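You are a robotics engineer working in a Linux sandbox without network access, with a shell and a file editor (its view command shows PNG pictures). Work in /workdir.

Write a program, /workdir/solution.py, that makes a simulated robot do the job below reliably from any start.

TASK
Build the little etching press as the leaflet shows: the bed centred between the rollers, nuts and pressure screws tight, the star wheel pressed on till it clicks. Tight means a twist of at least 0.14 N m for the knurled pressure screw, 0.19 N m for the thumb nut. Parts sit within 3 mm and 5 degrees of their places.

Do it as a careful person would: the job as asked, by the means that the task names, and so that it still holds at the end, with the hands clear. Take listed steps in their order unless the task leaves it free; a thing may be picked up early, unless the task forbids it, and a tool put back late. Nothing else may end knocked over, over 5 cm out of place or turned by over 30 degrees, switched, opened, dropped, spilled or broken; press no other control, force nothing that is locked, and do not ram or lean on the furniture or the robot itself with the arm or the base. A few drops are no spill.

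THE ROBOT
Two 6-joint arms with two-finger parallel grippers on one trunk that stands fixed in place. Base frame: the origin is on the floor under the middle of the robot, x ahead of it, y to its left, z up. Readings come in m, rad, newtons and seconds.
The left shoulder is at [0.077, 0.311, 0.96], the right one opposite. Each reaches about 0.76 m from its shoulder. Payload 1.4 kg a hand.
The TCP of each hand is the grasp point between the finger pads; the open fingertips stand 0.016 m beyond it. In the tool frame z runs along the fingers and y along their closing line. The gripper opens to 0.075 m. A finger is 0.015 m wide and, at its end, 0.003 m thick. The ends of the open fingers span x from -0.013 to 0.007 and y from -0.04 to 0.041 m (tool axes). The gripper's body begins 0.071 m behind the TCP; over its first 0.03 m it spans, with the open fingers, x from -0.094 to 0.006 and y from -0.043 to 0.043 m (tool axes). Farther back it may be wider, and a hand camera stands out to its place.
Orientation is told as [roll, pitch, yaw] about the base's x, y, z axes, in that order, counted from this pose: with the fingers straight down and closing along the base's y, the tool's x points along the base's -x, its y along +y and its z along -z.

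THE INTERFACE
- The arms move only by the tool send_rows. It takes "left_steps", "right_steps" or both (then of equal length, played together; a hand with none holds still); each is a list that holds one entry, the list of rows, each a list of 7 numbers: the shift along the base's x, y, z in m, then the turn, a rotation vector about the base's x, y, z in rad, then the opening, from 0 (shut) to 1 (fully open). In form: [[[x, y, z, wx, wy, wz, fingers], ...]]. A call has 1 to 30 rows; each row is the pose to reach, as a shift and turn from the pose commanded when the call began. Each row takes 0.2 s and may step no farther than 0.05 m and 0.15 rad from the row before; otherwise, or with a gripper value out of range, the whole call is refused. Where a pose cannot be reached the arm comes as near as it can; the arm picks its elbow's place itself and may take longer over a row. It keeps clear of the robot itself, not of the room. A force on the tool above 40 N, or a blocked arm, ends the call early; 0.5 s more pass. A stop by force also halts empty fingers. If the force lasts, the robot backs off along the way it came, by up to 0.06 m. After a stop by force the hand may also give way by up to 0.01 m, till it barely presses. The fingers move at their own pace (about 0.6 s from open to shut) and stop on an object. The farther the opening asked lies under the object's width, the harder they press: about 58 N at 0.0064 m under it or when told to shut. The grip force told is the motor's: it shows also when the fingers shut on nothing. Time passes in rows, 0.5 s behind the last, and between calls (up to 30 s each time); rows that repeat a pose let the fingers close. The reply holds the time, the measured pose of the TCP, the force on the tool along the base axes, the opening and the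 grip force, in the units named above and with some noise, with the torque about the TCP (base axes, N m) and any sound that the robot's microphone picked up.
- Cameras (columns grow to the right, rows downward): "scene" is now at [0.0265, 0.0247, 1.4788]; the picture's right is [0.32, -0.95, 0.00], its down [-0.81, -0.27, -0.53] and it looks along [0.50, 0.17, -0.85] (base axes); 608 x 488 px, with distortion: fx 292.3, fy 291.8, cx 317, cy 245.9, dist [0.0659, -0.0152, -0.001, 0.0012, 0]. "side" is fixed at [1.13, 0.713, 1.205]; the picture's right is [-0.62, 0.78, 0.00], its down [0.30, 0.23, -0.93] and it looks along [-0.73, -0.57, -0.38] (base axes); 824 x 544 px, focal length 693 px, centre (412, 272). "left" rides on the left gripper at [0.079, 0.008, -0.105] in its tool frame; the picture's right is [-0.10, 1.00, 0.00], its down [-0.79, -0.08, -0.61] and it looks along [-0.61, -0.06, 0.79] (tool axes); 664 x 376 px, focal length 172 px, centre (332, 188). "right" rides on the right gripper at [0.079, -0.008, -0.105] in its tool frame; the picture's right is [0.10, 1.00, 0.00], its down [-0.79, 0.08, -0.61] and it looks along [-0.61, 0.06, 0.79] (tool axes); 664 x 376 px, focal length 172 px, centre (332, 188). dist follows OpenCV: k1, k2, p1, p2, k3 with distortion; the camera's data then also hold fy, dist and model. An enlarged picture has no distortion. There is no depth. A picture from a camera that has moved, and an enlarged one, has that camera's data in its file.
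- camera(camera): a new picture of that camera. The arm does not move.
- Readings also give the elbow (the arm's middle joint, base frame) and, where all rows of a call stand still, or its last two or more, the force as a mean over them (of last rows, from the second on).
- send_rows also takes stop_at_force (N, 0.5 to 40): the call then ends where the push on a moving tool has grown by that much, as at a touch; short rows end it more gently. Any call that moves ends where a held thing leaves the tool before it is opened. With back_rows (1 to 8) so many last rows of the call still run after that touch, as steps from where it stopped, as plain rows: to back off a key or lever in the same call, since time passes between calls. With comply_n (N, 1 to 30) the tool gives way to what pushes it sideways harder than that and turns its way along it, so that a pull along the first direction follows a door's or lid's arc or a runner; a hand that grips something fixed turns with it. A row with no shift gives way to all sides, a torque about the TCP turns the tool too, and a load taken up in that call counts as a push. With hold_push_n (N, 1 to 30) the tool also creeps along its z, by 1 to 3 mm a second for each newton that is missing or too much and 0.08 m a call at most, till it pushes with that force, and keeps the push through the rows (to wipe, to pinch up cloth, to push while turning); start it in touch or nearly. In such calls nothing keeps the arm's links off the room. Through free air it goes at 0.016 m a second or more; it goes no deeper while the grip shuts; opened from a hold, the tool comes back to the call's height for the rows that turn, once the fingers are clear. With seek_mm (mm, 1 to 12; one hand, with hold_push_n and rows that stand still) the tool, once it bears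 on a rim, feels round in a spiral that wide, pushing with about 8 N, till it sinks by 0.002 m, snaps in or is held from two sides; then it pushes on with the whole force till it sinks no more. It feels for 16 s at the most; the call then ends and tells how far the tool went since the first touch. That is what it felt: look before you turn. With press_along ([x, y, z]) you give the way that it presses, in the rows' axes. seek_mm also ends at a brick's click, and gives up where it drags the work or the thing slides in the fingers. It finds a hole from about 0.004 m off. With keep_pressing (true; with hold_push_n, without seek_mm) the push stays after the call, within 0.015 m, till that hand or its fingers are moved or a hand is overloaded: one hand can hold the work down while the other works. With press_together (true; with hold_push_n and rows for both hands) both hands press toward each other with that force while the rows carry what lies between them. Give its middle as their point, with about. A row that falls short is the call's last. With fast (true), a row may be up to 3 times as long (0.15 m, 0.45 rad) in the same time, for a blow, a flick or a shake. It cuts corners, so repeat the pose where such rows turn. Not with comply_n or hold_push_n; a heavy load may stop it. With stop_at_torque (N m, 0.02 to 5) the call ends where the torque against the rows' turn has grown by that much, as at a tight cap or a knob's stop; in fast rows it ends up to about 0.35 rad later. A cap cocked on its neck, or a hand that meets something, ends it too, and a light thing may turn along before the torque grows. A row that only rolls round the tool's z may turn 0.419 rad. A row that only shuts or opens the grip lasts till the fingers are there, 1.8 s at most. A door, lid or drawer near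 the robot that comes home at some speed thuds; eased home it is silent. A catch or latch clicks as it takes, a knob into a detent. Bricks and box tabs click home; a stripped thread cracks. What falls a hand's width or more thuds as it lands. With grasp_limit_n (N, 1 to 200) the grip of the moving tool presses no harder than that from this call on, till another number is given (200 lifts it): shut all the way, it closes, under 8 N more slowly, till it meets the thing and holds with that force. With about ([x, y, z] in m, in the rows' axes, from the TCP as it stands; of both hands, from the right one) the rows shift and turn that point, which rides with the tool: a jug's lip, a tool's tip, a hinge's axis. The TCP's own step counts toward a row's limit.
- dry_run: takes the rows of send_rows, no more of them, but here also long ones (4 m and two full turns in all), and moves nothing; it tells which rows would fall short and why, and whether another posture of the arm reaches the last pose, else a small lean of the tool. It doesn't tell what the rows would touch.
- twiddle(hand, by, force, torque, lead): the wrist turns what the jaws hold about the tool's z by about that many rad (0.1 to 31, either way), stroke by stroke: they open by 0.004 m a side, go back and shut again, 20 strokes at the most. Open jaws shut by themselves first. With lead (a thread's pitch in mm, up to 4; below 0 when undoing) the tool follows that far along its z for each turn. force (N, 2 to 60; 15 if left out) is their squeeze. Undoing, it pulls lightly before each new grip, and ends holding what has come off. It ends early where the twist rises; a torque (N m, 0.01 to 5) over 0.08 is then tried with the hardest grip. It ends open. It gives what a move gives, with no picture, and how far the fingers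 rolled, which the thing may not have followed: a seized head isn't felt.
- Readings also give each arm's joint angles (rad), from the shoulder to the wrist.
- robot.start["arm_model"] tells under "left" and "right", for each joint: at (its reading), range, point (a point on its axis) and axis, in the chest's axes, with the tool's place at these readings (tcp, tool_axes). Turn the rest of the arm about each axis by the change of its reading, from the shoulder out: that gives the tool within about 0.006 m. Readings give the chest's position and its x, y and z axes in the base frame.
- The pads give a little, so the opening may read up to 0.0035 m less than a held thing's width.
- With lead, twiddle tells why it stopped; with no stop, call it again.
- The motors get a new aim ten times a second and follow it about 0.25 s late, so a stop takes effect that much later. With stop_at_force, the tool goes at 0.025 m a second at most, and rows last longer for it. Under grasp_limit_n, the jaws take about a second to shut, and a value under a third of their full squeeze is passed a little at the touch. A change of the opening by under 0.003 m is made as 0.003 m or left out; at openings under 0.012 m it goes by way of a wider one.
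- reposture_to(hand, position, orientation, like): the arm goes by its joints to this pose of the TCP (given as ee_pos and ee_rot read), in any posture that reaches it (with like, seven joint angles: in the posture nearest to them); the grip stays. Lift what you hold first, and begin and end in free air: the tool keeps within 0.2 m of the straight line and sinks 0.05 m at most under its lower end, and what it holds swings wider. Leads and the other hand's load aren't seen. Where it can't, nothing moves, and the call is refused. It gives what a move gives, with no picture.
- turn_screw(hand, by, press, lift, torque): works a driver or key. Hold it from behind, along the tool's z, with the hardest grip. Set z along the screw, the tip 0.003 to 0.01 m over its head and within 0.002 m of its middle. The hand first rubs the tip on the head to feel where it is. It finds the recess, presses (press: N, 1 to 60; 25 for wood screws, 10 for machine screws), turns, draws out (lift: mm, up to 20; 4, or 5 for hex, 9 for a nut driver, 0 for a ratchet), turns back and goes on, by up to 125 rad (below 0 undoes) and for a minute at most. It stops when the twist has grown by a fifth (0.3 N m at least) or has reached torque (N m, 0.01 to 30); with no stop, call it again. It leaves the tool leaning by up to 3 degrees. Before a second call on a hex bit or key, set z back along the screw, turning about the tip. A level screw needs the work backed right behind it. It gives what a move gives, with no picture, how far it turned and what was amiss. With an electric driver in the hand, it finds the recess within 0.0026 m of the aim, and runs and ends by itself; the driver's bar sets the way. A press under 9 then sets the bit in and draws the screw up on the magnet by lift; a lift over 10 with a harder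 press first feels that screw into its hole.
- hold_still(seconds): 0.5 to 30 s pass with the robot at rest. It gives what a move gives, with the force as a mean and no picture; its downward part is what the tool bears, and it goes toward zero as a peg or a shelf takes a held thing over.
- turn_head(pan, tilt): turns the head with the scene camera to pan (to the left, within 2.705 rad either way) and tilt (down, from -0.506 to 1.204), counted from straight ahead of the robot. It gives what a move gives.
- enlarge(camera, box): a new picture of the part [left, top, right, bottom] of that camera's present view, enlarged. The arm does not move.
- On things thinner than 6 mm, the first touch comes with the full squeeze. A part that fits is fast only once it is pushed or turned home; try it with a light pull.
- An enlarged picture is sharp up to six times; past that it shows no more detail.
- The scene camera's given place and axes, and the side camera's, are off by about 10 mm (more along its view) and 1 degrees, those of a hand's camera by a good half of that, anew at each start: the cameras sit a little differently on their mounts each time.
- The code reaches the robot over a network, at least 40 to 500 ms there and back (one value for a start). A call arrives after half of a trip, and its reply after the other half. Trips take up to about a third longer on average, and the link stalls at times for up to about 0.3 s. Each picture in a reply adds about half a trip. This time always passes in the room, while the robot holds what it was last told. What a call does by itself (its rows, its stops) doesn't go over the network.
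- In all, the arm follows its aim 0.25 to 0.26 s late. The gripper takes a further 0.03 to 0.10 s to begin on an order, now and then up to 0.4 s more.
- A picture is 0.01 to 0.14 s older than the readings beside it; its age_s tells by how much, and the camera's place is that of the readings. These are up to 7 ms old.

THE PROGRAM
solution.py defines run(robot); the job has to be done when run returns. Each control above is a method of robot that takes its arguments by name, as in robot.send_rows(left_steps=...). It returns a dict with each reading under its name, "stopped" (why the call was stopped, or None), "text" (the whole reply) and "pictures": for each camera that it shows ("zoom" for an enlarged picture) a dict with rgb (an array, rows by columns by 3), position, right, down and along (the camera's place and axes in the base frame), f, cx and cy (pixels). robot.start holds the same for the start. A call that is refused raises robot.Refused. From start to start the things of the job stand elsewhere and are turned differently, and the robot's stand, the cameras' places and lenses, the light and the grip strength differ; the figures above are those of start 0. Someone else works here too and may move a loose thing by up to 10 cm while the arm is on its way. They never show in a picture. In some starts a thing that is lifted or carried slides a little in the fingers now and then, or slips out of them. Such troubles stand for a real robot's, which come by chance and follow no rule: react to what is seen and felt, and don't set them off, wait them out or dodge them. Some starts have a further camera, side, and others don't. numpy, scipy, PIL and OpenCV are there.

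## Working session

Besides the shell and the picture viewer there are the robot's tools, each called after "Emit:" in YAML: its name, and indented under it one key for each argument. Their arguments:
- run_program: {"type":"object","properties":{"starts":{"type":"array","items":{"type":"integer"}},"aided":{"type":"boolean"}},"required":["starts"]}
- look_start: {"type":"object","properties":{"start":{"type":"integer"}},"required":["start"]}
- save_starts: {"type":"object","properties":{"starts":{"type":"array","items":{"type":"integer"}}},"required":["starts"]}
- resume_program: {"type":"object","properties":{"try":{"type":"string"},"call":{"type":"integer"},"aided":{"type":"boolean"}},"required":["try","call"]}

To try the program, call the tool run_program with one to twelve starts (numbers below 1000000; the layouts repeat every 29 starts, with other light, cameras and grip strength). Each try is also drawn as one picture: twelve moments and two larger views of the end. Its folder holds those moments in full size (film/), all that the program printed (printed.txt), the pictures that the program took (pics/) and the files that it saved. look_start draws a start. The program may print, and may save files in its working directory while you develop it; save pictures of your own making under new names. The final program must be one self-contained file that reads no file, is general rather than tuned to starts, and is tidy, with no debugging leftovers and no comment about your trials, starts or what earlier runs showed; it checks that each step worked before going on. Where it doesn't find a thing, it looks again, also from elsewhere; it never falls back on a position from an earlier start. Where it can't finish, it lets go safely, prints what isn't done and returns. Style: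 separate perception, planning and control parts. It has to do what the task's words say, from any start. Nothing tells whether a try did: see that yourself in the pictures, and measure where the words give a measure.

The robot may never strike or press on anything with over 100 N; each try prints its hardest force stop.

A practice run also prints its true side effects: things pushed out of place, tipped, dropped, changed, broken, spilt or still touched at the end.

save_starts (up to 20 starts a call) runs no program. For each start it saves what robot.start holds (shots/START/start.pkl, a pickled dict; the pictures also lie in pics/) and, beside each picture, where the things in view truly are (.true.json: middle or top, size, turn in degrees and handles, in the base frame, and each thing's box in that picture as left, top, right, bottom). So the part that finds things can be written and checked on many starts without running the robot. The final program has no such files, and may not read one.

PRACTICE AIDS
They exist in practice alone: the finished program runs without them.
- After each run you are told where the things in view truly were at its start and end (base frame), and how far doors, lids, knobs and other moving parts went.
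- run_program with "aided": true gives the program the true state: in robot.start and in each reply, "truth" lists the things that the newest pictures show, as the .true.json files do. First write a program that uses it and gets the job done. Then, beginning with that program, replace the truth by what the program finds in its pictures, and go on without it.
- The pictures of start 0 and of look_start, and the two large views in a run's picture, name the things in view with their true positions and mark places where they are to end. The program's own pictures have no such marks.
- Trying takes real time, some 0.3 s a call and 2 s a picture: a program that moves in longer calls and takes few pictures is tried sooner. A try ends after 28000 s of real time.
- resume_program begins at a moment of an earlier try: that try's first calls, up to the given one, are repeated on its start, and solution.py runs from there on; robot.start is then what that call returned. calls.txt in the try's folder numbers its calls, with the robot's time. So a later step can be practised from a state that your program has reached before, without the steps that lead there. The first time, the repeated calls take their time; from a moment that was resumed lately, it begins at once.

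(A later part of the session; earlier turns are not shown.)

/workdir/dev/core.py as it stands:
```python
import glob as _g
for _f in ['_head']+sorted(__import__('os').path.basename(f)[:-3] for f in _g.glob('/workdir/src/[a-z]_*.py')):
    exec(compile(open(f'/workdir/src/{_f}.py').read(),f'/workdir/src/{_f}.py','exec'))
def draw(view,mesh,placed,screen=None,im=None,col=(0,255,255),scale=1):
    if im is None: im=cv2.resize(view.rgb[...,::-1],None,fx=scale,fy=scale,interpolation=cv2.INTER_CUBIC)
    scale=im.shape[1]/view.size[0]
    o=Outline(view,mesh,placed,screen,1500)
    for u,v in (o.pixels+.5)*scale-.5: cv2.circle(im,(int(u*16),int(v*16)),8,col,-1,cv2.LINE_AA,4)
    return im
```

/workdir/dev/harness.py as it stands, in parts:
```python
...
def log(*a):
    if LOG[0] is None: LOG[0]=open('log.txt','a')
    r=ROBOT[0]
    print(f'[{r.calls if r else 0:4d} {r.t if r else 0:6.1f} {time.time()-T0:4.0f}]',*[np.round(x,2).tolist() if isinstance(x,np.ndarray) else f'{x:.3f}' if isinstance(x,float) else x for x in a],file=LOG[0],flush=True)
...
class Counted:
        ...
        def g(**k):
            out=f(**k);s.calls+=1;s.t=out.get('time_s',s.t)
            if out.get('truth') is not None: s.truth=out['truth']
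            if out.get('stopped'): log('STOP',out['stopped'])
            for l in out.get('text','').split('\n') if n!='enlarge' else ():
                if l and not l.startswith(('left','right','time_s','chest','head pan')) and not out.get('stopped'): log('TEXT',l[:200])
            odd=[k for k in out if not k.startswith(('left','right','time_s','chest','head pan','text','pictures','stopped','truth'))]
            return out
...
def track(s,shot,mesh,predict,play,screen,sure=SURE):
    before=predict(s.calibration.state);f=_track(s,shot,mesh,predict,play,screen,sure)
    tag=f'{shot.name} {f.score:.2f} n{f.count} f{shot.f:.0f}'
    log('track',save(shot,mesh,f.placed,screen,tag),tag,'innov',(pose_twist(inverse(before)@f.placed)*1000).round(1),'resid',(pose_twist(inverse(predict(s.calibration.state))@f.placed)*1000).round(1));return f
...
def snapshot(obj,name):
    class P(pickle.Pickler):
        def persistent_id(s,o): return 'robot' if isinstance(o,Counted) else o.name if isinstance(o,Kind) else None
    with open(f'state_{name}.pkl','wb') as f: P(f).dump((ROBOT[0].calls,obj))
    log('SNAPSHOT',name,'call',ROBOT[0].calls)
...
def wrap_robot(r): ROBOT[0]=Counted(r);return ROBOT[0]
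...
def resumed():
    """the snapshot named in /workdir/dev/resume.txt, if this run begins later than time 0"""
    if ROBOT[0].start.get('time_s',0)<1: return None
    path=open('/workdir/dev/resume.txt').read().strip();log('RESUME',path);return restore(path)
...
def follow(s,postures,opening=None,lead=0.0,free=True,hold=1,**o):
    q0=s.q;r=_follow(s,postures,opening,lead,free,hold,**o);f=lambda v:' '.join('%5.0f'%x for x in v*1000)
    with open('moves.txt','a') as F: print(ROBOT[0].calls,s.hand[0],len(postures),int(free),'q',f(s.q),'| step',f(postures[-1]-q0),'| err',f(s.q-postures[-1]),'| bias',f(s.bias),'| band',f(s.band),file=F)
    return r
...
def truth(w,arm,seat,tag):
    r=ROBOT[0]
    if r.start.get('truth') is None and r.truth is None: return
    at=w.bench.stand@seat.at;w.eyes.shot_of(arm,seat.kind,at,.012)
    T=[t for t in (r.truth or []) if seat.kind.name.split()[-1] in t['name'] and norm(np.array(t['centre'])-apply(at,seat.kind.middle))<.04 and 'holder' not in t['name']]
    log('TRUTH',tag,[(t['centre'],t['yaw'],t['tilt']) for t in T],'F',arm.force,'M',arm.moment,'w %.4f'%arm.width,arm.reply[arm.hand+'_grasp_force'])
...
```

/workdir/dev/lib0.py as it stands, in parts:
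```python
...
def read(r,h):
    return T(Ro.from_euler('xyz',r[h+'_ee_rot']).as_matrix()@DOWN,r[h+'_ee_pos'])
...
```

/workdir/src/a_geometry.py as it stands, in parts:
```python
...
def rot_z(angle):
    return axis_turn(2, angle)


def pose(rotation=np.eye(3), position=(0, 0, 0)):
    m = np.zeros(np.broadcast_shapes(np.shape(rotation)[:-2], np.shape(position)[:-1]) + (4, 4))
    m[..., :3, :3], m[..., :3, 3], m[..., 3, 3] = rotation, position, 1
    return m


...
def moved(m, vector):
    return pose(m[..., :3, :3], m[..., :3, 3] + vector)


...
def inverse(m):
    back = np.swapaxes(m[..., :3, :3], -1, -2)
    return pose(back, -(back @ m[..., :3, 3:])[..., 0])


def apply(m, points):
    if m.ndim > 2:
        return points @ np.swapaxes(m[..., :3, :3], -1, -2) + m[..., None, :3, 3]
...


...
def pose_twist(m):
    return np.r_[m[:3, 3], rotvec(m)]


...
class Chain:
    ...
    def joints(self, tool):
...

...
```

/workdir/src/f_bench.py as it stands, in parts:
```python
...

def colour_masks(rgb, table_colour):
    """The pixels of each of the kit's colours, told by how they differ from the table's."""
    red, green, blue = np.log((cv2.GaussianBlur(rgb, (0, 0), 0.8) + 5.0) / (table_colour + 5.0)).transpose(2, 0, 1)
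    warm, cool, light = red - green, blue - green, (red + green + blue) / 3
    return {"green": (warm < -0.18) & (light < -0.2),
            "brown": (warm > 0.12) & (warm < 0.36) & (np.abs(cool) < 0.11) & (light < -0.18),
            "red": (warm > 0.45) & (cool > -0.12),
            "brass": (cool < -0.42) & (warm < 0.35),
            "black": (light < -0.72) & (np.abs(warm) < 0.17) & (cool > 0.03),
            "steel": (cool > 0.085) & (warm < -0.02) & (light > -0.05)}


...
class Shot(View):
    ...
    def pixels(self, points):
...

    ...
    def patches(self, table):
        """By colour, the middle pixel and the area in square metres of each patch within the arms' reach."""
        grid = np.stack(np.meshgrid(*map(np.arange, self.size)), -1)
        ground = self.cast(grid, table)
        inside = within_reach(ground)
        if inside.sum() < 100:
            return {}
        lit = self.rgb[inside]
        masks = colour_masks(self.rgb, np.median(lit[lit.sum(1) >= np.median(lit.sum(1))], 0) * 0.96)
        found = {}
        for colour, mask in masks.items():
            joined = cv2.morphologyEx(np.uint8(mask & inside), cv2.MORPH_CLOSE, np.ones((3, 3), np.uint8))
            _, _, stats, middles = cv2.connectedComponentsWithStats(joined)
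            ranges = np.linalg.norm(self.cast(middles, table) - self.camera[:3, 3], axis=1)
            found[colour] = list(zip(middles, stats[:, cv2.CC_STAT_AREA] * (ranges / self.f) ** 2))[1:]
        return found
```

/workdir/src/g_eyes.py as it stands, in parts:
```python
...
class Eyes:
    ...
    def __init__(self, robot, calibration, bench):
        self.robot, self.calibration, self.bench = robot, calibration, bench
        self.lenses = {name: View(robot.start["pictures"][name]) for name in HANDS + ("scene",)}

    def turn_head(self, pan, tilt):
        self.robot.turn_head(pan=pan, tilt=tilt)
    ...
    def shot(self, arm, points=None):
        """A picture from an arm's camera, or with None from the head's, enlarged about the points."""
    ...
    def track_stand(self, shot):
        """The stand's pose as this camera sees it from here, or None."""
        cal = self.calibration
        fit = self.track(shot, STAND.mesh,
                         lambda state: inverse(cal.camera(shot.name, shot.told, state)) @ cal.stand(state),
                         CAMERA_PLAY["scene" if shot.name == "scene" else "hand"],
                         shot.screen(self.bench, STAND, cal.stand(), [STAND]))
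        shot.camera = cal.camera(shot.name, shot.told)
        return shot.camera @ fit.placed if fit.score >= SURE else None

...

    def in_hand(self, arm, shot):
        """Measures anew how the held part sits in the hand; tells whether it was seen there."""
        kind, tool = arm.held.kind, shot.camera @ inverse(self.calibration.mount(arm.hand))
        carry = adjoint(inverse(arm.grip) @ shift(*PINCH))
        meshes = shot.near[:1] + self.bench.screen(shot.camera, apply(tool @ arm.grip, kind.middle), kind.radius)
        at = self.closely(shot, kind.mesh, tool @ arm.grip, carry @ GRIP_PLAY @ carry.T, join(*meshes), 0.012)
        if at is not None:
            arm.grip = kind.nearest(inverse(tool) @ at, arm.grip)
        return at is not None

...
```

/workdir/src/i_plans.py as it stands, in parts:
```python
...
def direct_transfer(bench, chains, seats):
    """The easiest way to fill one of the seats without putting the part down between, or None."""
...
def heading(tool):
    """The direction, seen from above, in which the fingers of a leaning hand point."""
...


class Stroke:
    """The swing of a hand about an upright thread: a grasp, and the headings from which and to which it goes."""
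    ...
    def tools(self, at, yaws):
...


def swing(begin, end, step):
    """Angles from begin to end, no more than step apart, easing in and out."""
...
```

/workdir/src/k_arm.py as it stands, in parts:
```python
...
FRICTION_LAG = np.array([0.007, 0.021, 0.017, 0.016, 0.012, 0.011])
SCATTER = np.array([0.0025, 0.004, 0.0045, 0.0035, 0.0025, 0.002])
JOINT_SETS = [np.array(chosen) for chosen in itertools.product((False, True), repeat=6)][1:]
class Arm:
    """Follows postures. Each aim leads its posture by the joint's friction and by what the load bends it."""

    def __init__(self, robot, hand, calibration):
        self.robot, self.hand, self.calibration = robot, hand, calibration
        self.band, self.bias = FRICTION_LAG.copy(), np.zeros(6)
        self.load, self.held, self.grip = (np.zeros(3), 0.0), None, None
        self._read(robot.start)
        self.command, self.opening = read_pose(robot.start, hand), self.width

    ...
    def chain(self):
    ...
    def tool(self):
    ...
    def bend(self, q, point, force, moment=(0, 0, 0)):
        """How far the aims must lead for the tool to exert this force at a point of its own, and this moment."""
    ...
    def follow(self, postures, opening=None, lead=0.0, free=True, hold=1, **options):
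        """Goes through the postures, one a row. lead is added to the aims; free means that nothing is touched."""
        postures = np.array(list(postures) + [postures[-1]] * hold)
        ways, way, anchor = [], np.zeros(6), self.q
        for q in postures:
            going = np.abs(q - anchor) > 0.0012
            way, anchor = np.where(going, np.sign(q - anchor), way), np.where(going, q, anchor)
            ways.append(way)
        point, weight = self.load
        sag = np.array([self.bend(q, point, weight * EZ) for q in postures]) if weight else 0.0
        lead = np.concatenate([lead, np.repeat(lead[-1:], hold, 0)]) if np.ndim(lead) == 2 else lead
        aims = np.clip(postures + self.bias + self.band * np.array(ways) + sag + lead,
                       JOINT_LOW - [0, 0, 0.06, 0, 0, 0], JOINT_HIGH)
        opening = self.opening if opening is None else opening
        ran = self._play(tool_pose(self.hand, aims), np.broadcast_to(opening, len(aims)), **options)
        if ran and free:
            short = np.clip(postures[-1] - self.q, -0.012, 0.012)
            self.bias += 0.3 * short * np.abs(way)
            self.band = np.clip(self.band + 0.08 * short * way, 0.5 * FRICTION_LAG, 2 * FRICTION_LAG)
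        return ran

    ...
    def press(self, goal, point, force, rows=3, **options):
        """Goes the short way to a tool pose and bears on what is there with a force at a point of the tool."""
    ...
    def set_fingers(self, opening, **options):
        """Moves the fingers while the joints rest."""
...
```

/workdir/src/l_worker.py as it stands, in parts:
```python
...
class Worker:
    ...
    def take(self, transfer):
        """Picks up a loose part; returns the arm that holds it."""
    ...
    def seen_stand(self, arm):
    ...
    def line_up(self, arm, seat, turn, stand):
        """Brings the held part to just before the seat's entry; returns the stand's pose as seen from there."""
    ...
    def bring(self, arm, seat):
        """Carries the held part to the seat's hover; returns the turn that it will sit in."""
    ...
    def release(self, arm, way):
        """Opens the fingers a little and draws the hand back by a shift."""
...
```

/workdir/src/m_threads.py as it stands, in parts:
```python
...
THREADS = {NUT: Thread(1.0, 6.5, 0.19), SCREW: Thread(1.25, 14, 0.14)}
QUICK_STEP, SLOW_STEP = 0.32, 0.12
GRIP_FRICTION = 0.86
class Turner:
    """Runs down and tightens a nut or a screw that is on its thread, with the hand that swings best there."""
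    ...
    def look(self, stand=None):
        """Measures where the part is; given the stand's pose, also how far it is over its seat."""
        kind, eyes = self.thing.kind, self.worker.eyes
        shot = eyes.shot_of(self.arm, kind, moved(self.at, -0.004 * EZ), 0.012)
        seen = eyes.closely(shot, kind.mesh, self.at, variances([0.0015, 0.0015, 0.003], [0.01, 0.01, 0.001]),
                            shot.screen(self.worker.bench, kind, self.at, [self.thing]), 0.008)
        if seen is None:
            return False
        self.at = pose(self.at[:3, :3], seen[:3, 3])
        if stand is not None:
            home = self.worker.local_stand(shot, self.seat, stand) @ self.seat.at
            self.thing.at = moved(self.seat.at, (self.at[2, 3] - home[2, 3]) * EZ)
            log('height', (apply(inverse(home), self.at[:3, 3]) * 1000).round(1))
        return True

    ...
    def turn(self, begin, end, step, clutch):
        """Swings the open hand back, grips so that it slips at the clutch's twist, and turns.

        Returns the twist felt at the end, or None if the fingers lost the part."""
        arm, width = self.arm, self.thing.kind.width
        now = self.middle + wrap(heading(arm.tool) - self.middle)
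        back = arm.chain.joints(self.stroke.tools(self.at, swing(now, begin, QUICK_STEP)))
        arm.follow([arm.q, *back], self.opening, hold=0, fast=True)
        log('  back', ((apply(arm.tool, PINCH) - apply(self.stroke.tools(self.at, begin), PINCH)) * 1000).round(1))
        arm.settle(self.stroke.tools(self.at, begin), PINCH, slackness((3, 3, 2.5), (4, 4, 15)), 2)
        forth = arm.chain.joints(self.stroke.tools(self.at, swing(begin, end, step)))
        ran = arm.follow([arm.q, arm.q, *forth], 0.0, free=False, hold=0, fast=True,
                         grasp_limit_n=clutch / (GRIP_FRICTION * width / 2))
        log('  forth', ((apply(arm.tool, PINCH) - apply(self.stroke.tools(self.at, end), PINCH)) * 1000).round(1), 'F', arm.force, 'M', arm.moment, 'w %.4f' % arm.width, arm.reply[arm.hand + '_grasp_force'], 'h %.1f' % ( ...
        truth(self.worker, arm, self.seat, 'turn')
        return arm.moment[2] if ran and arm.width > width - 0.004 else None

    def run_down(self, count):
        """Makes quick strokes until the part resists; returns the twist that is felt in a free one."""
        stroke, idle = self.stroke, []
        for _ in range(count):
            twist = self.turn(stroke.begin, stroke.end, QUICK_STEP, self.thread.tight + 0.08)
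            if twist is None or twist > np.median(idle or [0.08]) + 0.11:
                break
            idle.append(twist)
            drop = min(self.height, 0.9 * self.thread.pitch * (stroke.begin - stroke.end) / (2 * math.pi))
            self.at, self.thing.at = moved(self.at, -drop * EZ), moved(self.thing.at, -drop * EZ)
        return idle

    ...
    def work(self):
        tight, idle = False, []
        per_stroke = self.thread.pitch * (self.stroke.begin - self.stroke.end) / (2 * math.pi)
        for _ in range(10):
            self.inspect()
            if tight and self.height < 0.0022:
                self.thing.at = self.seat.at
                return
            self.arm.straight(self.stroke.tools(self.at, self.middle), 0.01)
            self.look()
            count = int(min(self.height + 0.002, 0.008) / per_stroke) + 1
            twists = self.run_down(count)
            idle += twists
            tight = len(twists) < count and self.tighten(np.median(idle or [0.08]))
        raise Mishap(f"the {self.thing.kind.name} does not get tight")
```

```bash
cd /workdir; python - <<'E'
s=open('src/k_arm.py').read()
s=s.replace("""SCATTER =""","""DRAG = np.array([0, 0, 0, 0.13, 0.13, 0.13])
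ROW_TIME = 0.2
SCATTER =""")
s=s.replace('''"""Follows postures. Each aim leads its posture by the joint's friction and by what the load bends it."""''',
'''"""Follows postures. Each aim leads its posture by the joint's friction, by what the load bends it, and
    by the time (DRAG) that the wrist's joints trail the others."""''')
s=s.replace("""        aims = np.clip(postures + self.bias + self.band * np.array(ways) + sag + lead,
""","""        speeds = np.zeros_like(postures)
        speeds[:-1] = (postures[1:] - np.r_[[self.q], postures[:-2]][:len(postures) - 1]) / (2 * ROW_TIME)
        aims = np.clip(postures + self.bias + self.band * np.array(ways) + DRAG * speeds + sag + lead,
""")
open('src/k_arm.py','w').write(s)

s=open('src/g_eyes.py').read()
s=s.replace("""for name in HANDS + ("scene",)}
""","""for name in HANDS + ("scene",)}
        self.table_colours = {}
""")
s=s.replace("""        cal = self.calibration
        fit = self.track(shot, STAND.mesh,""","""        cal = self.calibration
        self.table_colours.setdefault(shot.name, ground_colour(shot.rgb.reshape(-1, 3)))
        fit = self.track(shot, STAND.mesh,""")
s=s.replace('''    def in_hand(self, arm, shot):''','''    def coloured(self, shot, kind, at):
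        """Whether the picture has a kind's colour where the bulk of such a part would be."""
        frame, half, grown = kind.solids[0]
        grid = np.array(list(itertools.product(np.linspace(-0.6, 0.6, 5), repeat=3))) * (half + [grown, grown, 0])
        u, v = np.clip(shot.pixels(apply(at @ frame, grid)), 0, shot.size - 1).astype(int).T
        share = colour_masks(shot.rgb, self.table_colours[shot.name])[kind.patch[0]][v, u].mean()
        log('colour', kind.name, float(share), np.median(shot.rgb[v, u], 0), self.table_colours[shot.name])
        return share > 0.3

    def in_hand(self, arm, shot):''')
open('src/g_eyes.py','w').write(s)

s=open('src/f_bench.py').read()
s=s.replace("""def colour_masks(""",'''def ground_colour(pixels):
    """The table's colour, from pixels of which the lighter half mostly shows it."""
    return np.median(pixels[pixels.sum(1) >= np.median(pixels.sum(1))], 0) * 0.96


def colour_masks(''')
s=s.replace("""        lit = self.rgb[inside]
        masks = colour_masks(self.rgb, np.median(lit[lit.sum(1) >= np.median(lit.sum(1))], 0) * 0.96)
""","""        masks = colour_masks(self.rgb, ground_colour(self.rgb[inside]))
""")
open('src/f_bench.py','w').write(s)

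s=open('src/m_threads.py').read()
s=s.replace("QUICK_STEP, SLOW_STEP = 0.32, 0.12","QUICK_STEP, SLOW_STEP = 0.28, 0.13")
s=s.replace("        if seen is None:\n            return False","        if seen is None or not eyes.coloured(shot, kind, seen):\n            return False")
s=s.replace("swing(now, begin, QUICK_STEP)))\n        arm.follow([arm.q, *back], self.opening, hold=0, fast=True)","swing(now, begin, step)))\n        arm.follow([arm.q, arm.q, *back], self.opening, fast=True)")
s=s.replace("0.0, free=False, hold=0, fast=True,","0.0, free=False, fast=True,")
s=s.replace("""            twist = self.turn(stroke.begin, stroke.end, QUICK_STEP, self.thread.tight + 0.08)
""","""            step = QUICK_STEP if self.height < self.thread.catch - 0.7 * self.thread.pitch else SLOW_STEP
            twist = self.turn(stroke.begin, stroke.end, step, self.thread.tight + 0.08)
""")
s=s.replace("""            if twist is None or twist > np.median(idle or [0.08]) + 0.11:
                break
""","""            if twist is None:
                return None
            if twist > np.median(idle or [0.08]) + 0.11:
                break
""").replace("""            idle += twists
            tight = len(twists) < count and""","""            idle += twists or []
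            tight = twists is not None and len(twists) < count and""")
open('src/m_threads.py','w').write(s)
E
cat > solution.py <<'E'
import sys; sys.path.insert(0,'/workdir/dev')
from harness import *
def start_thread(w,arm,seat):
    th=THREADS[seat.kind];turn=w.bring(arm,seat)
    stand=w.line_up(arm,seat,turn,w.seen_stand(arm));home=stand@seat.at
    rel=lambda:(pose_twist(inverse(home)@arm.tool@arm.grip@inverse(turn))*1000).round(1)
    goal=moved(home@turn@inverse(arm.grip),th.catch*EZ);point=arm.grip[:3,3]
    truth(w,arm,seat,'above')
    for f in (0,2,4,4): arm.press(goal,point,-f*EZ);log('press',f,rel());truth(w,arm,seat,'press')
    def pull():
        here=arm.tool
        for f in (2,4): arm.press(here,point,f*EZ);log('pull',f,rel());truth(w,arm,seat,'pull')
        for f in (2,4): arm.press(here,point,-f*EZ);log('press',f,rel());truth(w,arm,seat,'press')
    pull()
    at=pose(np.eye(3),(arm.tool@arm.grip)[:3,3]);yaw=heading(arm.tool);g=inverse(pose(rot_z(yaw),at[:3,3]))@arm.tool
    k=Stroke(w.bench,arm.chain,arm.held,at,0,g[None]);log('first',yaw/DEG,k.begin/DEG,k.end/DEG)
    Q=arm.chain.joints(k.tools(at,swing(yaw,k.end,.12)))
    arm.follow(Q,lead=np.array([arm.bend(q,point,-3*EZ) for q in Q]),free=False);log('turned',rel());truth(w,arm,seat,'turned')
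    pull()
    thing=w.release(arm,.022*EZ);thing.at,thing.fitted=moved(seat.at,(thing.at[2,3]-home[2,3])*EZ),True;truth(w,arm,seat,'released')
    return thing
def run(robot):
    robot=wrap_robot(robot)
    w,todo,turn,stand=resumed();b=w.bench;seat=LEAFLET[5][3];arm=w.arms['right']
    w.eyes.table_colours={h:ground_colour(w.eyes.lenses[h].rgb.reshape(-1,3)) for h in HANDS}
    w.eyes.table_colours={h:np.array([185.,165.,140.]) for h in HANDS}
    thing=arm.held;arm.held=None;thing.carried=False;thing.fitted=True;thing.at=moved(seat.at,.0065*EZ)
    Turner(w,thing,seat).work();snapshot(w,'n1')
    for seat in (LEAFLET[5][1],LEAFLET[6][1]):
        t=direct_transfer(b,w.chains,[seat]);arm=w.arms[t.hand];arm.set_fingers(arm.width,grasp_limit_n=200);arm=w.take(t)
        snapshot(w,'held'+seat.kind.name[-3:])
        thing=start_thread(w,arm,seat);snapshot(w,'on'+seat.kind.name[-3:])
        Turner(w,thing,seat).work();snapshot(w,'done'+seat.kind.name[-3:])
E
```

```text
(no output)
```

Emit:
resume_program:
  try: "021_start17"
  call: 429
  aided: true

```text
start 17: the program crashed; ended at 993 s after 245 calls; force stops 0; side effects: mp nut3 on the floor; picture: runs/028_start17/film.png
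truly, at the start (base frame, m): press stand middle [0.584, -0.02, 0.825], turned -97.0 degrees; long drive roller middle [0.49, 0.316, 0.765], turned 9.0 degrees; short pressure roller middle [0.566, 0.326, 0.765], turned 169.0 degrees; press bed middle [0.527, 0.159, 0.751], turned -94.0 degrees; bearing block middle [0.423, -0.099, 0.754], turned 33.0 degrees; bridge middle [0.735, 0.446, 0.748], turned 25.0 degrees; bearing block middle [0.489, -0.197, 0.754], turned 125.0 degrees; bridge middle [0.786, 0.306, 0.748], turned 77.0 degrees; knurled pressure screw middle [0.696, -0.372, 0.768], turned -96.0 degrees; thumb nut middle [0.462, -0.327, 0.747], turned -117.0 degrees; thumb nut middle [0.513, -0.299, 0.747], turned -98.0 degrees; knurled pressure screw middle [0.689, -0.431, 0.768], turned -96.0 degrees; thumb nut middle [0.561, -0.423, 0.747], turned -96.0 degrees; thumb nut middle [0.414, -0.354, 0.747], turned -103.0 degrees; star wheel middle [0.664, -0.239, 0.754], turned -39.0 degrees; roller cradle middle [0.528, 0.327, 0.747], turned -91.0 degrees
truly, at the end (base frame, m): press stand middle [0.584, -0.021, 0.825], turned -98.0 degrees; long drive roller middle [0.581, -0.033, 0.812], turned -8.0 degrees; short pressure roller middle [0.584, -0.019, 0.854], turned 172.0 degrees; press bed middle [0.581, -0.022, 0.841], turned -97.0 degrees; bearing block middle [0.575, -0.079, 0.874], turned 82.0 degrees; bridge middle [0.591, 0.038, 0.898], turned -98.0 degrees; bearing block middle [0.591, 0.038, 0.874], turned 82.0 degrees; bridge middle [0.576, -0.078, 0.898], turned 82.0 degrees; knurled pressure screw middle [0.696, -0.372, 0.768], turned -96.0 degrees; thumb nut middle [0.532, -0.073, 0.909], turned -144.0 degrees; thumb nut middle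 [0.513, -0.299, 0.747], turned -98.0 degrees; knurled pressure screw middle [0.689, -0.431, 0.768], turned -96.0 degrees; thumb nut middle [0.561, -0.423, 0.747], turned -96.0 degrees; thumb nut middle [-1.046, -2.032, 0.013], turned -134.0 degrees; star wheel middle [0.664, -0.239, 0.754], turned -39.0 degrees; leaflet middle [0.875, 0.018, 0.873], turned -92.0 degrees
Traceback (most recent call last):
  File "solution.py", line 33, in run
    Turner(w,thing,seat).work();snapshot(w,'done'+seat.kind.name[-3:])
    ~~~~~~~~~~~~~~~~~~~~~~~~~^^
  File "/workdir/src/m_threads.py", line 111, in work
    self.inspect()
    ~~~~~~~~~~~~^^
  File "/workdir/src/m_threads.py", line 60, in inspect
    raise Mishap(f"the {self.thing.kind.name} is not on its thread")
core.Mishap: the thumb nut is not on its thread
```

```bash
cd /workdir; ls; wc -l src/*.py; cat solution.py; cat runs/028_start17/log.txt | cut -c1-220 | tail -120
```

```text
dev
pics
runs
shots
solution.py
src
start0
    8 src/_head.py
  212 src/a_geometry.py
  101 src/b_mesh.py
  165 src/c_parts.py
  174 src/d_edges.py
   75 src/e_calibration.py
  117 src/f_bench.py
  229 src/g_eyes.py
  139 src/h_room.py
  206 src/i_plans.py
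  136 src/k_arm.py
  210 src/l_worker.py
  121 src/m_threads.py
 1893 total
import sys; sys.path.insert(0,'/workdir/dev')
from harness import *
def start_thread(w,arm,seat):
    th=THREADS[seat.kind];turn=w.bring(arm,seat)
    stand=w.line_up(arm,seat,turn,w.seen_stand(arm));home=stand@seat.at
    rel=lambda:(pose_twist(inverse(home)@arm.tool@arm.grip@inverse(turn))*1000).round(1)
    goal=moved(home@turn@inverse(arm.grip),th.catch*EZ);point=arm.grip[:3,3]
    truth(w,arm,seat,'above')
    for f in (0,2,4,4): arm.press(goal,point,-f*EZ);log('press',f,rel());truth(w,arm,seat,'press')
    def pull():
        here=arm.tool
        for f in (2,4): arm.press(here,point,f*EZ);log('pull',f,rel());truth(w,arm,seat,'pull')
        for f in (2,4): arm.press(here,point,-f*EZ);log('press',f,rel());truth(w,arm,seat,'press')
    pull()
    at=pose(np.eye(3),(arm.tool@arm.grip)[:3,3]);yaw=heading(arm.tool);g=inverse(pose(rot_z(yaw),at[:3,3]))@arm.tool
    k=Stroke(w.bench,arm.chain,arm.held,at,0,g[None]);log('first',yaw/DEG,k.begin/DEG,k.end/DEG)
    Q=arm.chain.joints(k.tools(at,swing(yaw,k.end,.12)))
    arm.follow(Q,lead=np.array([arm.bend(q,point,-3*EZ) for q in Q]),free=False);log('turned',rel());truth(w,arm,seat,'turned')
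    pull()
    thing=w.release(arm,.022*EZ);thing.at,thing.fitted=moved(seat.at,(thing.at[2,3]-home[2,3])*EZ),True;truth(w,arm,seat,'released')
    return thing
def run(robot):
    robot=wrap_robot(robot)
    w,todo,turn,stand=resumed();b=w.bench;seat=LEAFLET[5][3];arm=w.arms['right']
    w.eyes.table_colours={h:ground_colour(w.eyes.lenses[h].rgb.reshape(-1,3)) for h in HANDS}
    w.eyes.table_colours={h:np.array([185.,165.,140.]) for h in HANDS}
    thing=arm.held;arm.held=None;thing.carried=False;thing.fitted=True;thing.at=moved(seat.at,.0065*EZ)
    Turner(w,thing,seat).work();snapshot(w,'n1')
    for seat in (LEAFLET[5][1],LEAFLET[6][1]):
        t=direct_transfer(b,w.chains,[seat]);arm=w.arms[t.hand];arm.set_fingers(arm.width,grasp_limit_n=200);arm=w.take(t)
        snapshot(w,'held'+seat.kind.name[-3:])
        thing=start_thread(w,arm,seat);snapshot(w,'on'+seat.kind.name[-3:])
        Turner(w,thing,seat).work();snapshot(w,'done'+seat.kind.name[-3:])
[ 541  785.3  335]   forth [-7.7, 1.8, 1.9] F [-5.8, -3.5, -0.1] M [0.08, -0.1, 0.17] w 0.0245 22.300 h 0.3
[ 542  785.3  336] TRUTH turn [([0.533, -0.073, 0.909], -114.0, 0)] F [-5.8, -3.5, -0.1] M [0.08, -0.1, 0.17] w 0.0245 22.300
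[ 543  788.9  344]   back [-1.4, -0.3, 0.1]
[ 544  792.7  354]   forth [2.1, -7.5, 2.9] F [-0.8, -6.2, 0.3] M [0.04, -0.01, 0.11] w 0.0236 20.500 h 0.0
[ 545  792.7  355] TRUTH turn [([0.533, -0.073, 0.909], -116.0, 0)] F [-0.8, -6.2, 0.3] M [0.04, -0.01, 0.11] w 0.0236 20.500
[ 546  796.1  363]   back [0.9, 1.7, 3.9]
[ 549  802.4  378]   forth [-6.3, 0.1, 2.4] F [-2.6, -3.5, 0.7] M [0.05, -0.02, 0.2] w 0.0243 22.500 h 0.0
[ 550  802.4  379] TRUTH turn [([0.533, -0.073, 0.909], -116.0, 0)] F [-2.6, -3.5, 0.7] M [0.05, -0.02, 0.2] w 0.0243 22.500
[ 551  805.9  388]   back [0.4, 1.9, -0.2]
[ 552  809.6  399]   forth [-6.0, -0.5, 3.3] F [-3.4, -4.2, 0.1] M [0.13, -0.04, 0.14] w 0.0241 22.000 h 0.0
[ 553  809.6  400] TRUTH turn [([0.532, -0.073, 0.909], -117.0, 0)] F [-3.4, -4.2, 0.1] M [0.13, -0.04, 0.14] w 0.0241 22.000
[ 554  813.3  409]   back [-3.3, 0.2, 0.3]
[ 557  819.6  426]   forth [0.7, -6.9, 2.8] F [-2.2, -4.2, -0.4] M [0.05, -0.05, 0.06] w 0.0236 21.500 h 0.0
[ 558  819.6  428] TRUTH turn [([0.532, -0.073, 0.909], -119.0, 0)] F [-2.2, -4.2, -0.4] M [0.05, -0.05, 0.06] w 0.0236 21.500
[ 559  823.0  436]   back [-7.9, -17.6, -0.7]
[ 562  828.8  451]   forth [-25.4, -7.5, -10.4] F [-7.7, -7.2, -0.7] M [0.12, -0.07, -0.05] w 0.0000 41.400 h 0.0
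[ 563  828.8  452] TRUTH turn [([0.532, -0.073, 0.909], -119.0, 0)] F [-7.7, -7.2, -0.7] M [0.12, -0.07, -0.05] w 0.0000 41.400
[ 567  836.8  461] track 13 right 0.69 n732 f330 innov [0.1, -1.1, -0.7, -1.3, 0.8, -4.1] resid [0.1, -1.0, -0.6, -1.2, 0.8, -3.5]
[ 568  836.8  462] close 14 right thumb nut 0.74 n274 f803 [1.9, 1.5, 0.9, 0.1, -17.5, 0.0]
[ 568  836.8  462] colour thumb nut 1.000 [74.0, 53.0, 17.0] [185.0, 165.0, 140.0]
[ 568  836.8  462] close 15 right stand 0.77 n174 f803 [-0.1, -0.0, -0.1, 0.7, -0.1, -2.2]
[ 568  836.8  462] height [2.1, 1.6, 1.0]
[ 570  839.3  464] close 16 right thumb nut 0.77 n308 f922 [0.9, -0.0, 0.5, -2.6, -4.4, 0.0]
[ 570  839.3  464] colour thumb nut 1.000 [73.0, 53.0, 19.0] [185.0, 165.0, 140.0]
[ 571  842.0  468]   back [1.5, -0.5, 0.1]
[ 572  845.2  476]   forth [-9.6, 5.6, 1.2] F [-3.3, -3.9, -0.2] M [0.2, -0.11, 0.03] w 0.0243 20.500 h 1.0
[ 573  845.2  477] TRUTH turn [([0.532, -0.073, 0.909], -123.0, 0)] F [-3.3, -3.9, -0.2] M [0.2, -0.11, 0.03] w 0.0243 20.500
[ 574  848.7  484]   back [2.3, 0.9, -0.7]
[ 575  852.0  493]   forth [-7.6, 4.1, 2.2] F [-3.7, -4.7, 0.8] M [0.19, -0.08, 0.06] w 0.0245 19.700 h 0.6
[ 576  852.0  494] TRUTH turn [([0.532, -0.073, 0.909], -125.0, 0)] F [-3.7, -4.7, 0.8] M [0.19, -0.08, 0.06] w 0.0245 19.700
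[ 577  855.4  501]   back [1.7, -1.5, -0.2]
[ 578  859.2  513]   forth [-9.3, 5.4, 1.9] F [-2.6, -0.8, 0.1] M [0.17, -0.08, 0.03] w 0.0245 23.100 h 0.3
[ 579  859.2  514] TRUTH turn [([0.532, -0.073, 0.909], -126.0, 0)] F [-2.6, -0.8, 0.1] M [0.17, -0.08, 0.03] w 0.0245 23.100
[ 580  862.7  521]   back [-1.1, -0.0, 2.3]
[ 581  866.1  529]   forth [-9.1, 4.9, 2.0] F [-3.2, -1.4, 0.5] M [0.11, -0.08, 0.05] w 0.0247 20.900 h 0.0
[ 582  866.1  530] TRUTH turn [([0.532, -0.073, 0.909], -130.0, 0)] F [-3.2, -1.4, 0.5] M [0.11, -0.08, 0.05] w 0.0247 20.900
[ 583  869.5  538]   back [-0.7, 1.4, -0.1]
[ 584  872.8  547]   forth [-11.1, 6.5, 2.4] F [-4.6, -3.4, 1.2] M [0.16, -0.08, 0.08] w 0.0247 25.100 h 0.0
[ 585  872.8  548] TRUTH turn [([0.532, -0.073, 0.909], -131.0, 0)] F [-4.6, -3.4, 1.2] M [0.16, -0.08, 0.08] w 0.0247 25.100
[ 586  876.4  555]   back [0.8, 0.3, 0.0]
[ 587  879.6  564]   forth [-13.3, 7.4, 2.1] F [-4.3, -3.2, 1.2] M [0.05, -0.01, 0.04] w 0.0230 20.700 h 0.0
[ 588  879.6  565] TRUTH turn [([0.532, -0.073, 0.909], -131.0, 0)] F [-4.3, -3.2, 1.2] M [0.05, -0.01, 0.04] w 0.0230 20.700
[ 589  883.1  573]   back [-1.7, 2.1, -0.4]
[ 590  886.4  582]   forth [-8.3, 4.0, 2.1] F [-3.6, -2.6, 1.2] M [0.14, -0.13, 0.02] w 0.0247 26.600 h 0.0
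[ 591  886.4  583] TRUTH turn [([0.532, -0.073, 0.909], -133.0, 0)] F [-3.6, -2.6, 1.2] M [0.14, -0.13, 0.02] w 0.0247 26.600
[ 592  889.8  591]   back [0.1, 0.7, -0.1]
[ 593  893.1  600]   forth [-9.0, 5.2, 2.0] F [-4.1, -5.0, 0.0] M [0.15, -0.13, 0.19] w 0.0247 21.000 h 0.0
[ 594  893.1  601] TRUTH turn [([0.532, -0.073, 0.909], -133.0, 0)] F [-4.1, -5.0, 0.0] M [0.15, -0.13, 0.19] w 0.0247 21.000
[ 595  897.3  609]   back [-1.0, 2.1, -1.2]
[ 596  900.4  617]   forth [-2.7, 1.7, -0.5] F [-2.5, -3.6, -0.4] M [0.13, -0.08, 0.29] w 0.0241 32.400 h 0.0
[ 597  900.4  618] TRUTH turn [([0.532, -0.073, 0.909], -134.0, 0)] F [-2.5, -3.6, -0.4] M [0.13, -0.08, 0.29] w 0.0241 32.400
[ 598  903.6  623]   back [-0.5, -0.1, -1.0]
[ 599  906.5  630]   forth [-2.7, 1.7, -0.4] F [-1.4, -3.7, 0.9] M [0.13, 0.05, 0.21] w 0.0241 30.500 h 0.0
[ 600  906.5  631] TRUTH turn [([0.532, -0.073, 0.909], -136.0, 0)] F [-1.4, -3.7, 0.9] M [0.13, 0.05, 0.21] w 0.0241 30.500
[ 601  909.5  637]   back [-0.2, -0.0, -1.3]
[ 602  912.3  645]   forth [-2.8, 1.8, -0.7] F [-3.2, -3.1, 1.1] M [0.04, 0.03, 0.2] w 0.0243 33.800 h 0.0
[ 603  912.3  646] TRUTH turn [([0.532, -0.073, 0.909], -140.0, 0)] F [-3.2, -3.1, 1.1] M [0.04, 0.03, 0.2] w 0.0243 33.800
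[ 604  915.4  651]   back [-0.6, 0.2, -1.1]
[ 605  918.2  659]   forth [-2.0, 2.0, -0.7] F [-1.2, -2.5, 0.9] M [0.15, 0.04, 0.33] w 0.0245 47.100 h 0.0
[ 606  918.2  660] TRUTH turn [([0.532, -0.073, 0.909], -144.0, 0)] F [-1.2, -2.5, 0.9] M [0.15, 0.04, 0.33] w 0.0245 47.100
[ 610  923.7  665] track 17 right 0.72 n741 f336 innov [-0.3, -1.2, -1.1, -1.0, 1.7, -4.4] resid [-0.3, -1.1, -1.0, -1.0, 1.6, -3.8]
[ 611  923.7  666] close 18 right thumb nut 0.73 n269 f789 [1.8, 1.6, 1.4, 1.5, -9.9, 0.1]
[ 611  923.7  666] colour thumb nut 1.000 [69.0, 48.0, 14.0] [185.0, 165.0, 140.0]
[ 611  923.7  666] close 19 right stand 0.75 n185 f789 [0.6, 0.3, 0.6, 0.9, -2.3, -2.0]
[ 611  923.7  666] height [1.7, 1.4, 1.0]
[ 611  923.7  666] SNAPSHOT n1 call 611
[ 614  930.2  670] lying 20 right thumb nut 0.79 e76 f671 [424.0, -349.6, 736.5] 0.0
[ 615  932.2  671] take 0.022 [-0.1, -0.2, 1.2, -2.3, 0.2, -0.7] [-1.0, 0.5, 1.4]
[ 616  932.2  672] lying 21 right thumb nut 0.85 e97 f708 [423.0, -351.5, 737.3] 0.0
[ 620  938.1  676] take 0.000 [-2.1, -0.9, -0.9, 20.8, -19.2, -3.6] [-0.4, 0.2, -0.3]
[ 621  938.1  676] lying 22 right thumb nut 0.80 e87 f755 [422.6, -350.1, 737.8] 0.0
[ 623  940.8  678] take 0.000 [-0.3, -0.2, -0.5, 11.8, -13.3, -2.8] [0.0, -0.8, -1.0]
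[ 624  942.3  679] width 0.024 [-0.2, -0.8, -0.3]
[ 625  944.5  682] lifted [-4.9, -0.1, -1.0, 1.5, -5.4, -2.1] [0.7, -0.5, -0.9] [0.03, -0.01, 0.03] [1.92, -14.97, -6.84, 16.1, 2.41, -0.18]
[ 626  944.5  682] close 23 right thumb nut 0.91 n284 f1026 [0.9, -0.1, 0.1, -1.2, -9.2, -9.7]
[ 626  944.5  682] SNAPSHOT heldnut call 626
[ 626  944.5  682] bring ease 0.919
[ 628  948.2  688] track 24 right 0.71 n422 f278 innov [-1.4, 1.2, 0.3, 0.5, -0.8, -3.8] resid [-1.3, 1.0, 0.2, 0.4, -0.6, -3.3]
[ 629  948.2  689] close 25 right thumb nut 0.80 n300 f1034 [-2.2, -0.2, 0.1, -0.3, 3.2, -10.2]
[ 629  948.2  689] close 26 right stand 0.00 n0 f1034 None
[ 629  948.2  689] line [-5.5, 3.5, -0.8, -10.8, 13.7, 9.7]
[ 635  956.7  697]   -> [-0.4, -0.5, 0.6, -8.8, -4.7, 8.1]
[ 636  956.7  698] close 27 right thumb nut 0.81 n298 f1034 [-0.0, 0.0, -0.0, 0.0, 1.0, -4.4]
[ 636  956.7  698] close 28 right stand 0.00 n0 f1034 None
[ 636  956.7  698] line [-0.5, -0.5, 0.6, -9.2, -3.9, 8.1]
[ 638  959.5  701]   -> [-0.6, -0.1, 0.7, -9.3, -3.9, 11.1]
[ 639  959.5  701] TRUTH above [([0.617, -0.086, 0.922], -80.0, 1)] F [0.3, -0.4, -0.7] M [0.0, 0.0, -0.04] w 0.0238 58.400
[ 640  961.1  704] press 0 [2.4, 0.6, 9.5, 0.7, -15.3, -2.0]
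[ 641  961.1  705] TRUTH press [([0.621, -0.085, 0.918], -82.0, 5)] F [0.2, -0.9, 0.8] M [-0.01, 0.01, 0.06] w 0.0236 58.200
[ 642  962.8  708] press 2 [3.1, -1.7, 8.7, 1.9, -10.6, -2.4]
[ 643  962.8  709] TRUTH press [([0.621, -0.085, 0.918], -82.0, 5)] F [0.0, 0.6, 1.7] M [-0.02, 0.0, 0.02] w 0.0236 58.000
[ 644  964.4  713] press 4 [1.1, 1.1, 8.7, 0.9, -11.4, 1.1]
[ 645  964.4  714] TRUTH press [([0.621, -0.085, 0.918], -82.0, 5)] F [0.3, 0.6, 3.9] M [0.0, -0.01, 0.0] w 0.0236 57.900
[ 646  966.1  717] press 4 [2.8, -1.7, 8.2, 0.4, -5.5, -1.1]
[ 647  966.1  718] TRUTH press [([0.621, -0.085, 0.918], -82.0, 4)] F [-1.9, -0.6, 4.3] M [-0.04, 0.0, -0.01] w 0.0236 57.800
[ 648  967.9  721] pull 2 [6.3, 2.7, 18.1, 10.2, -25.7, -0.3]
[ 649  967.9  722] TRUTH pull [([0.625, -0.084, 0.925], -82.0, 5)] F [-1.9, -0.3, -0.8] M [0.01, 0.03, -0.01] w 0.0236 57.700
[ 650  969.6  723] pull 4 [16.8, 4.6, 26.9, 35.0, -73.4, -0.8]
[ 651  969.6  724] TRUTH pull [([0.634, -0.08, 0.935], -82.0, 8)] F [0.3, 0.1, 0.7] M [0.01, 0.04, -0.06] w 0.0236 58.600
[ 652  971.2  727] press 2 [2.9, 1.5, 9.0, 3.8, -15.4, 5.1]
[ 653  971.2  728] TRUTH press [([0.622, -0.085, 0.918], -82.0, 5)] F [-1.1, -0.9, 3.6] M [0.0, 0.02, 0.0] w 0.0236 58.600
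[ 654  972.9  732] press 4 [4.5, -1.7, 8.2, 5.7, -12.7, -0.0]
[ 655  972.9  732] TRUTH press [([0.622, -0.085, 0.918], -82.0, 5)] F [-2.6, -1.0, 4.1] M [-0.01, -0.01, 0.0] w 0.0236 58.200
[ 655  972.9  732] first 22.947 61.475 -18.525
[ 656  975.5  739] turned [2.0, -2.7, 9.3, -8.8, -21.3, -723.7]
[ 657  975.5  740] TRUTH turned [([0.621, -0.088, 0.918], -124.0, 5)] F [-4.2, -2.8, 3.1] M [0.02, -0.01, -0.01] w 0.0236 58.100
[ 658  977.1  743] pull 2 [4.3, -2.1, 12.3, 1.7, -31.8, -726.2]
[ 659  977.1  744] TRUTH pull [([0.623, -0.087, 0.919], -124.0, 5)] F [0.6, -0.1, -1.1] M [0.0, 0.0, 0.02] w 0.0236 57.800
[ 660  978.8  745] pull 4 [6.7, -0.5, 13.8, 13.8, -39.7, -725.4]
[ 661  978.8  746] TRUTH pull [([0.625, -0.086, 0.921], -124.0, 6)] F [-0.9, -0.8, -0.9] M [0.02, 0.01, 0.0] w 0.0236 57.800
[ 662  980.4  748] press 2 [2.7, -0.9, 9.4, 1.5, -19.1, -718.4]
[ 663  980.4  749] TRUTH press [([0.622, -0.086, 0.918], -123.0, 5)] F [0.3, -0.4, 2.7] M [-0.01, 0.0, 0.0] w 0.0236 57.800
[ 664  982.1  753] press 4 [2.0, -1.0, 8.8, -2.9, -18.4, -717.0]
[ 665  982.1  754] TRUTH press [([0.621, -0.086, 0.918], -123.0, 5)] F [0.0, 0.4, 2.7] M [0.04, 0.01, 0.03] w 0.0236 57.500
[ 668  985.9  760] TEXT heard: thud, thud
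[ 669  985.9  760] TRUTH released [] F [0.5, 0.5, 0.9] M [0.01, -0.01, -0.03] w 0.0326 0.100
[ 669  985.9  760] SNAPSHOT onnut call 669
[ 669  985.9  760] stroke right 71.681 -28.319 60.000
[ 673  992.0  765] track 29 right 0.68 n191 f286 innov [0.0, -2.1, -0.1, -1.3, -1.1, -1.1] resid [-0.0, -1.8, -0.1, -1.0, -0.7, -1.0]
[ 674  992.0  766] close 30 right thumb nut 0.45 n257 f782 None
```

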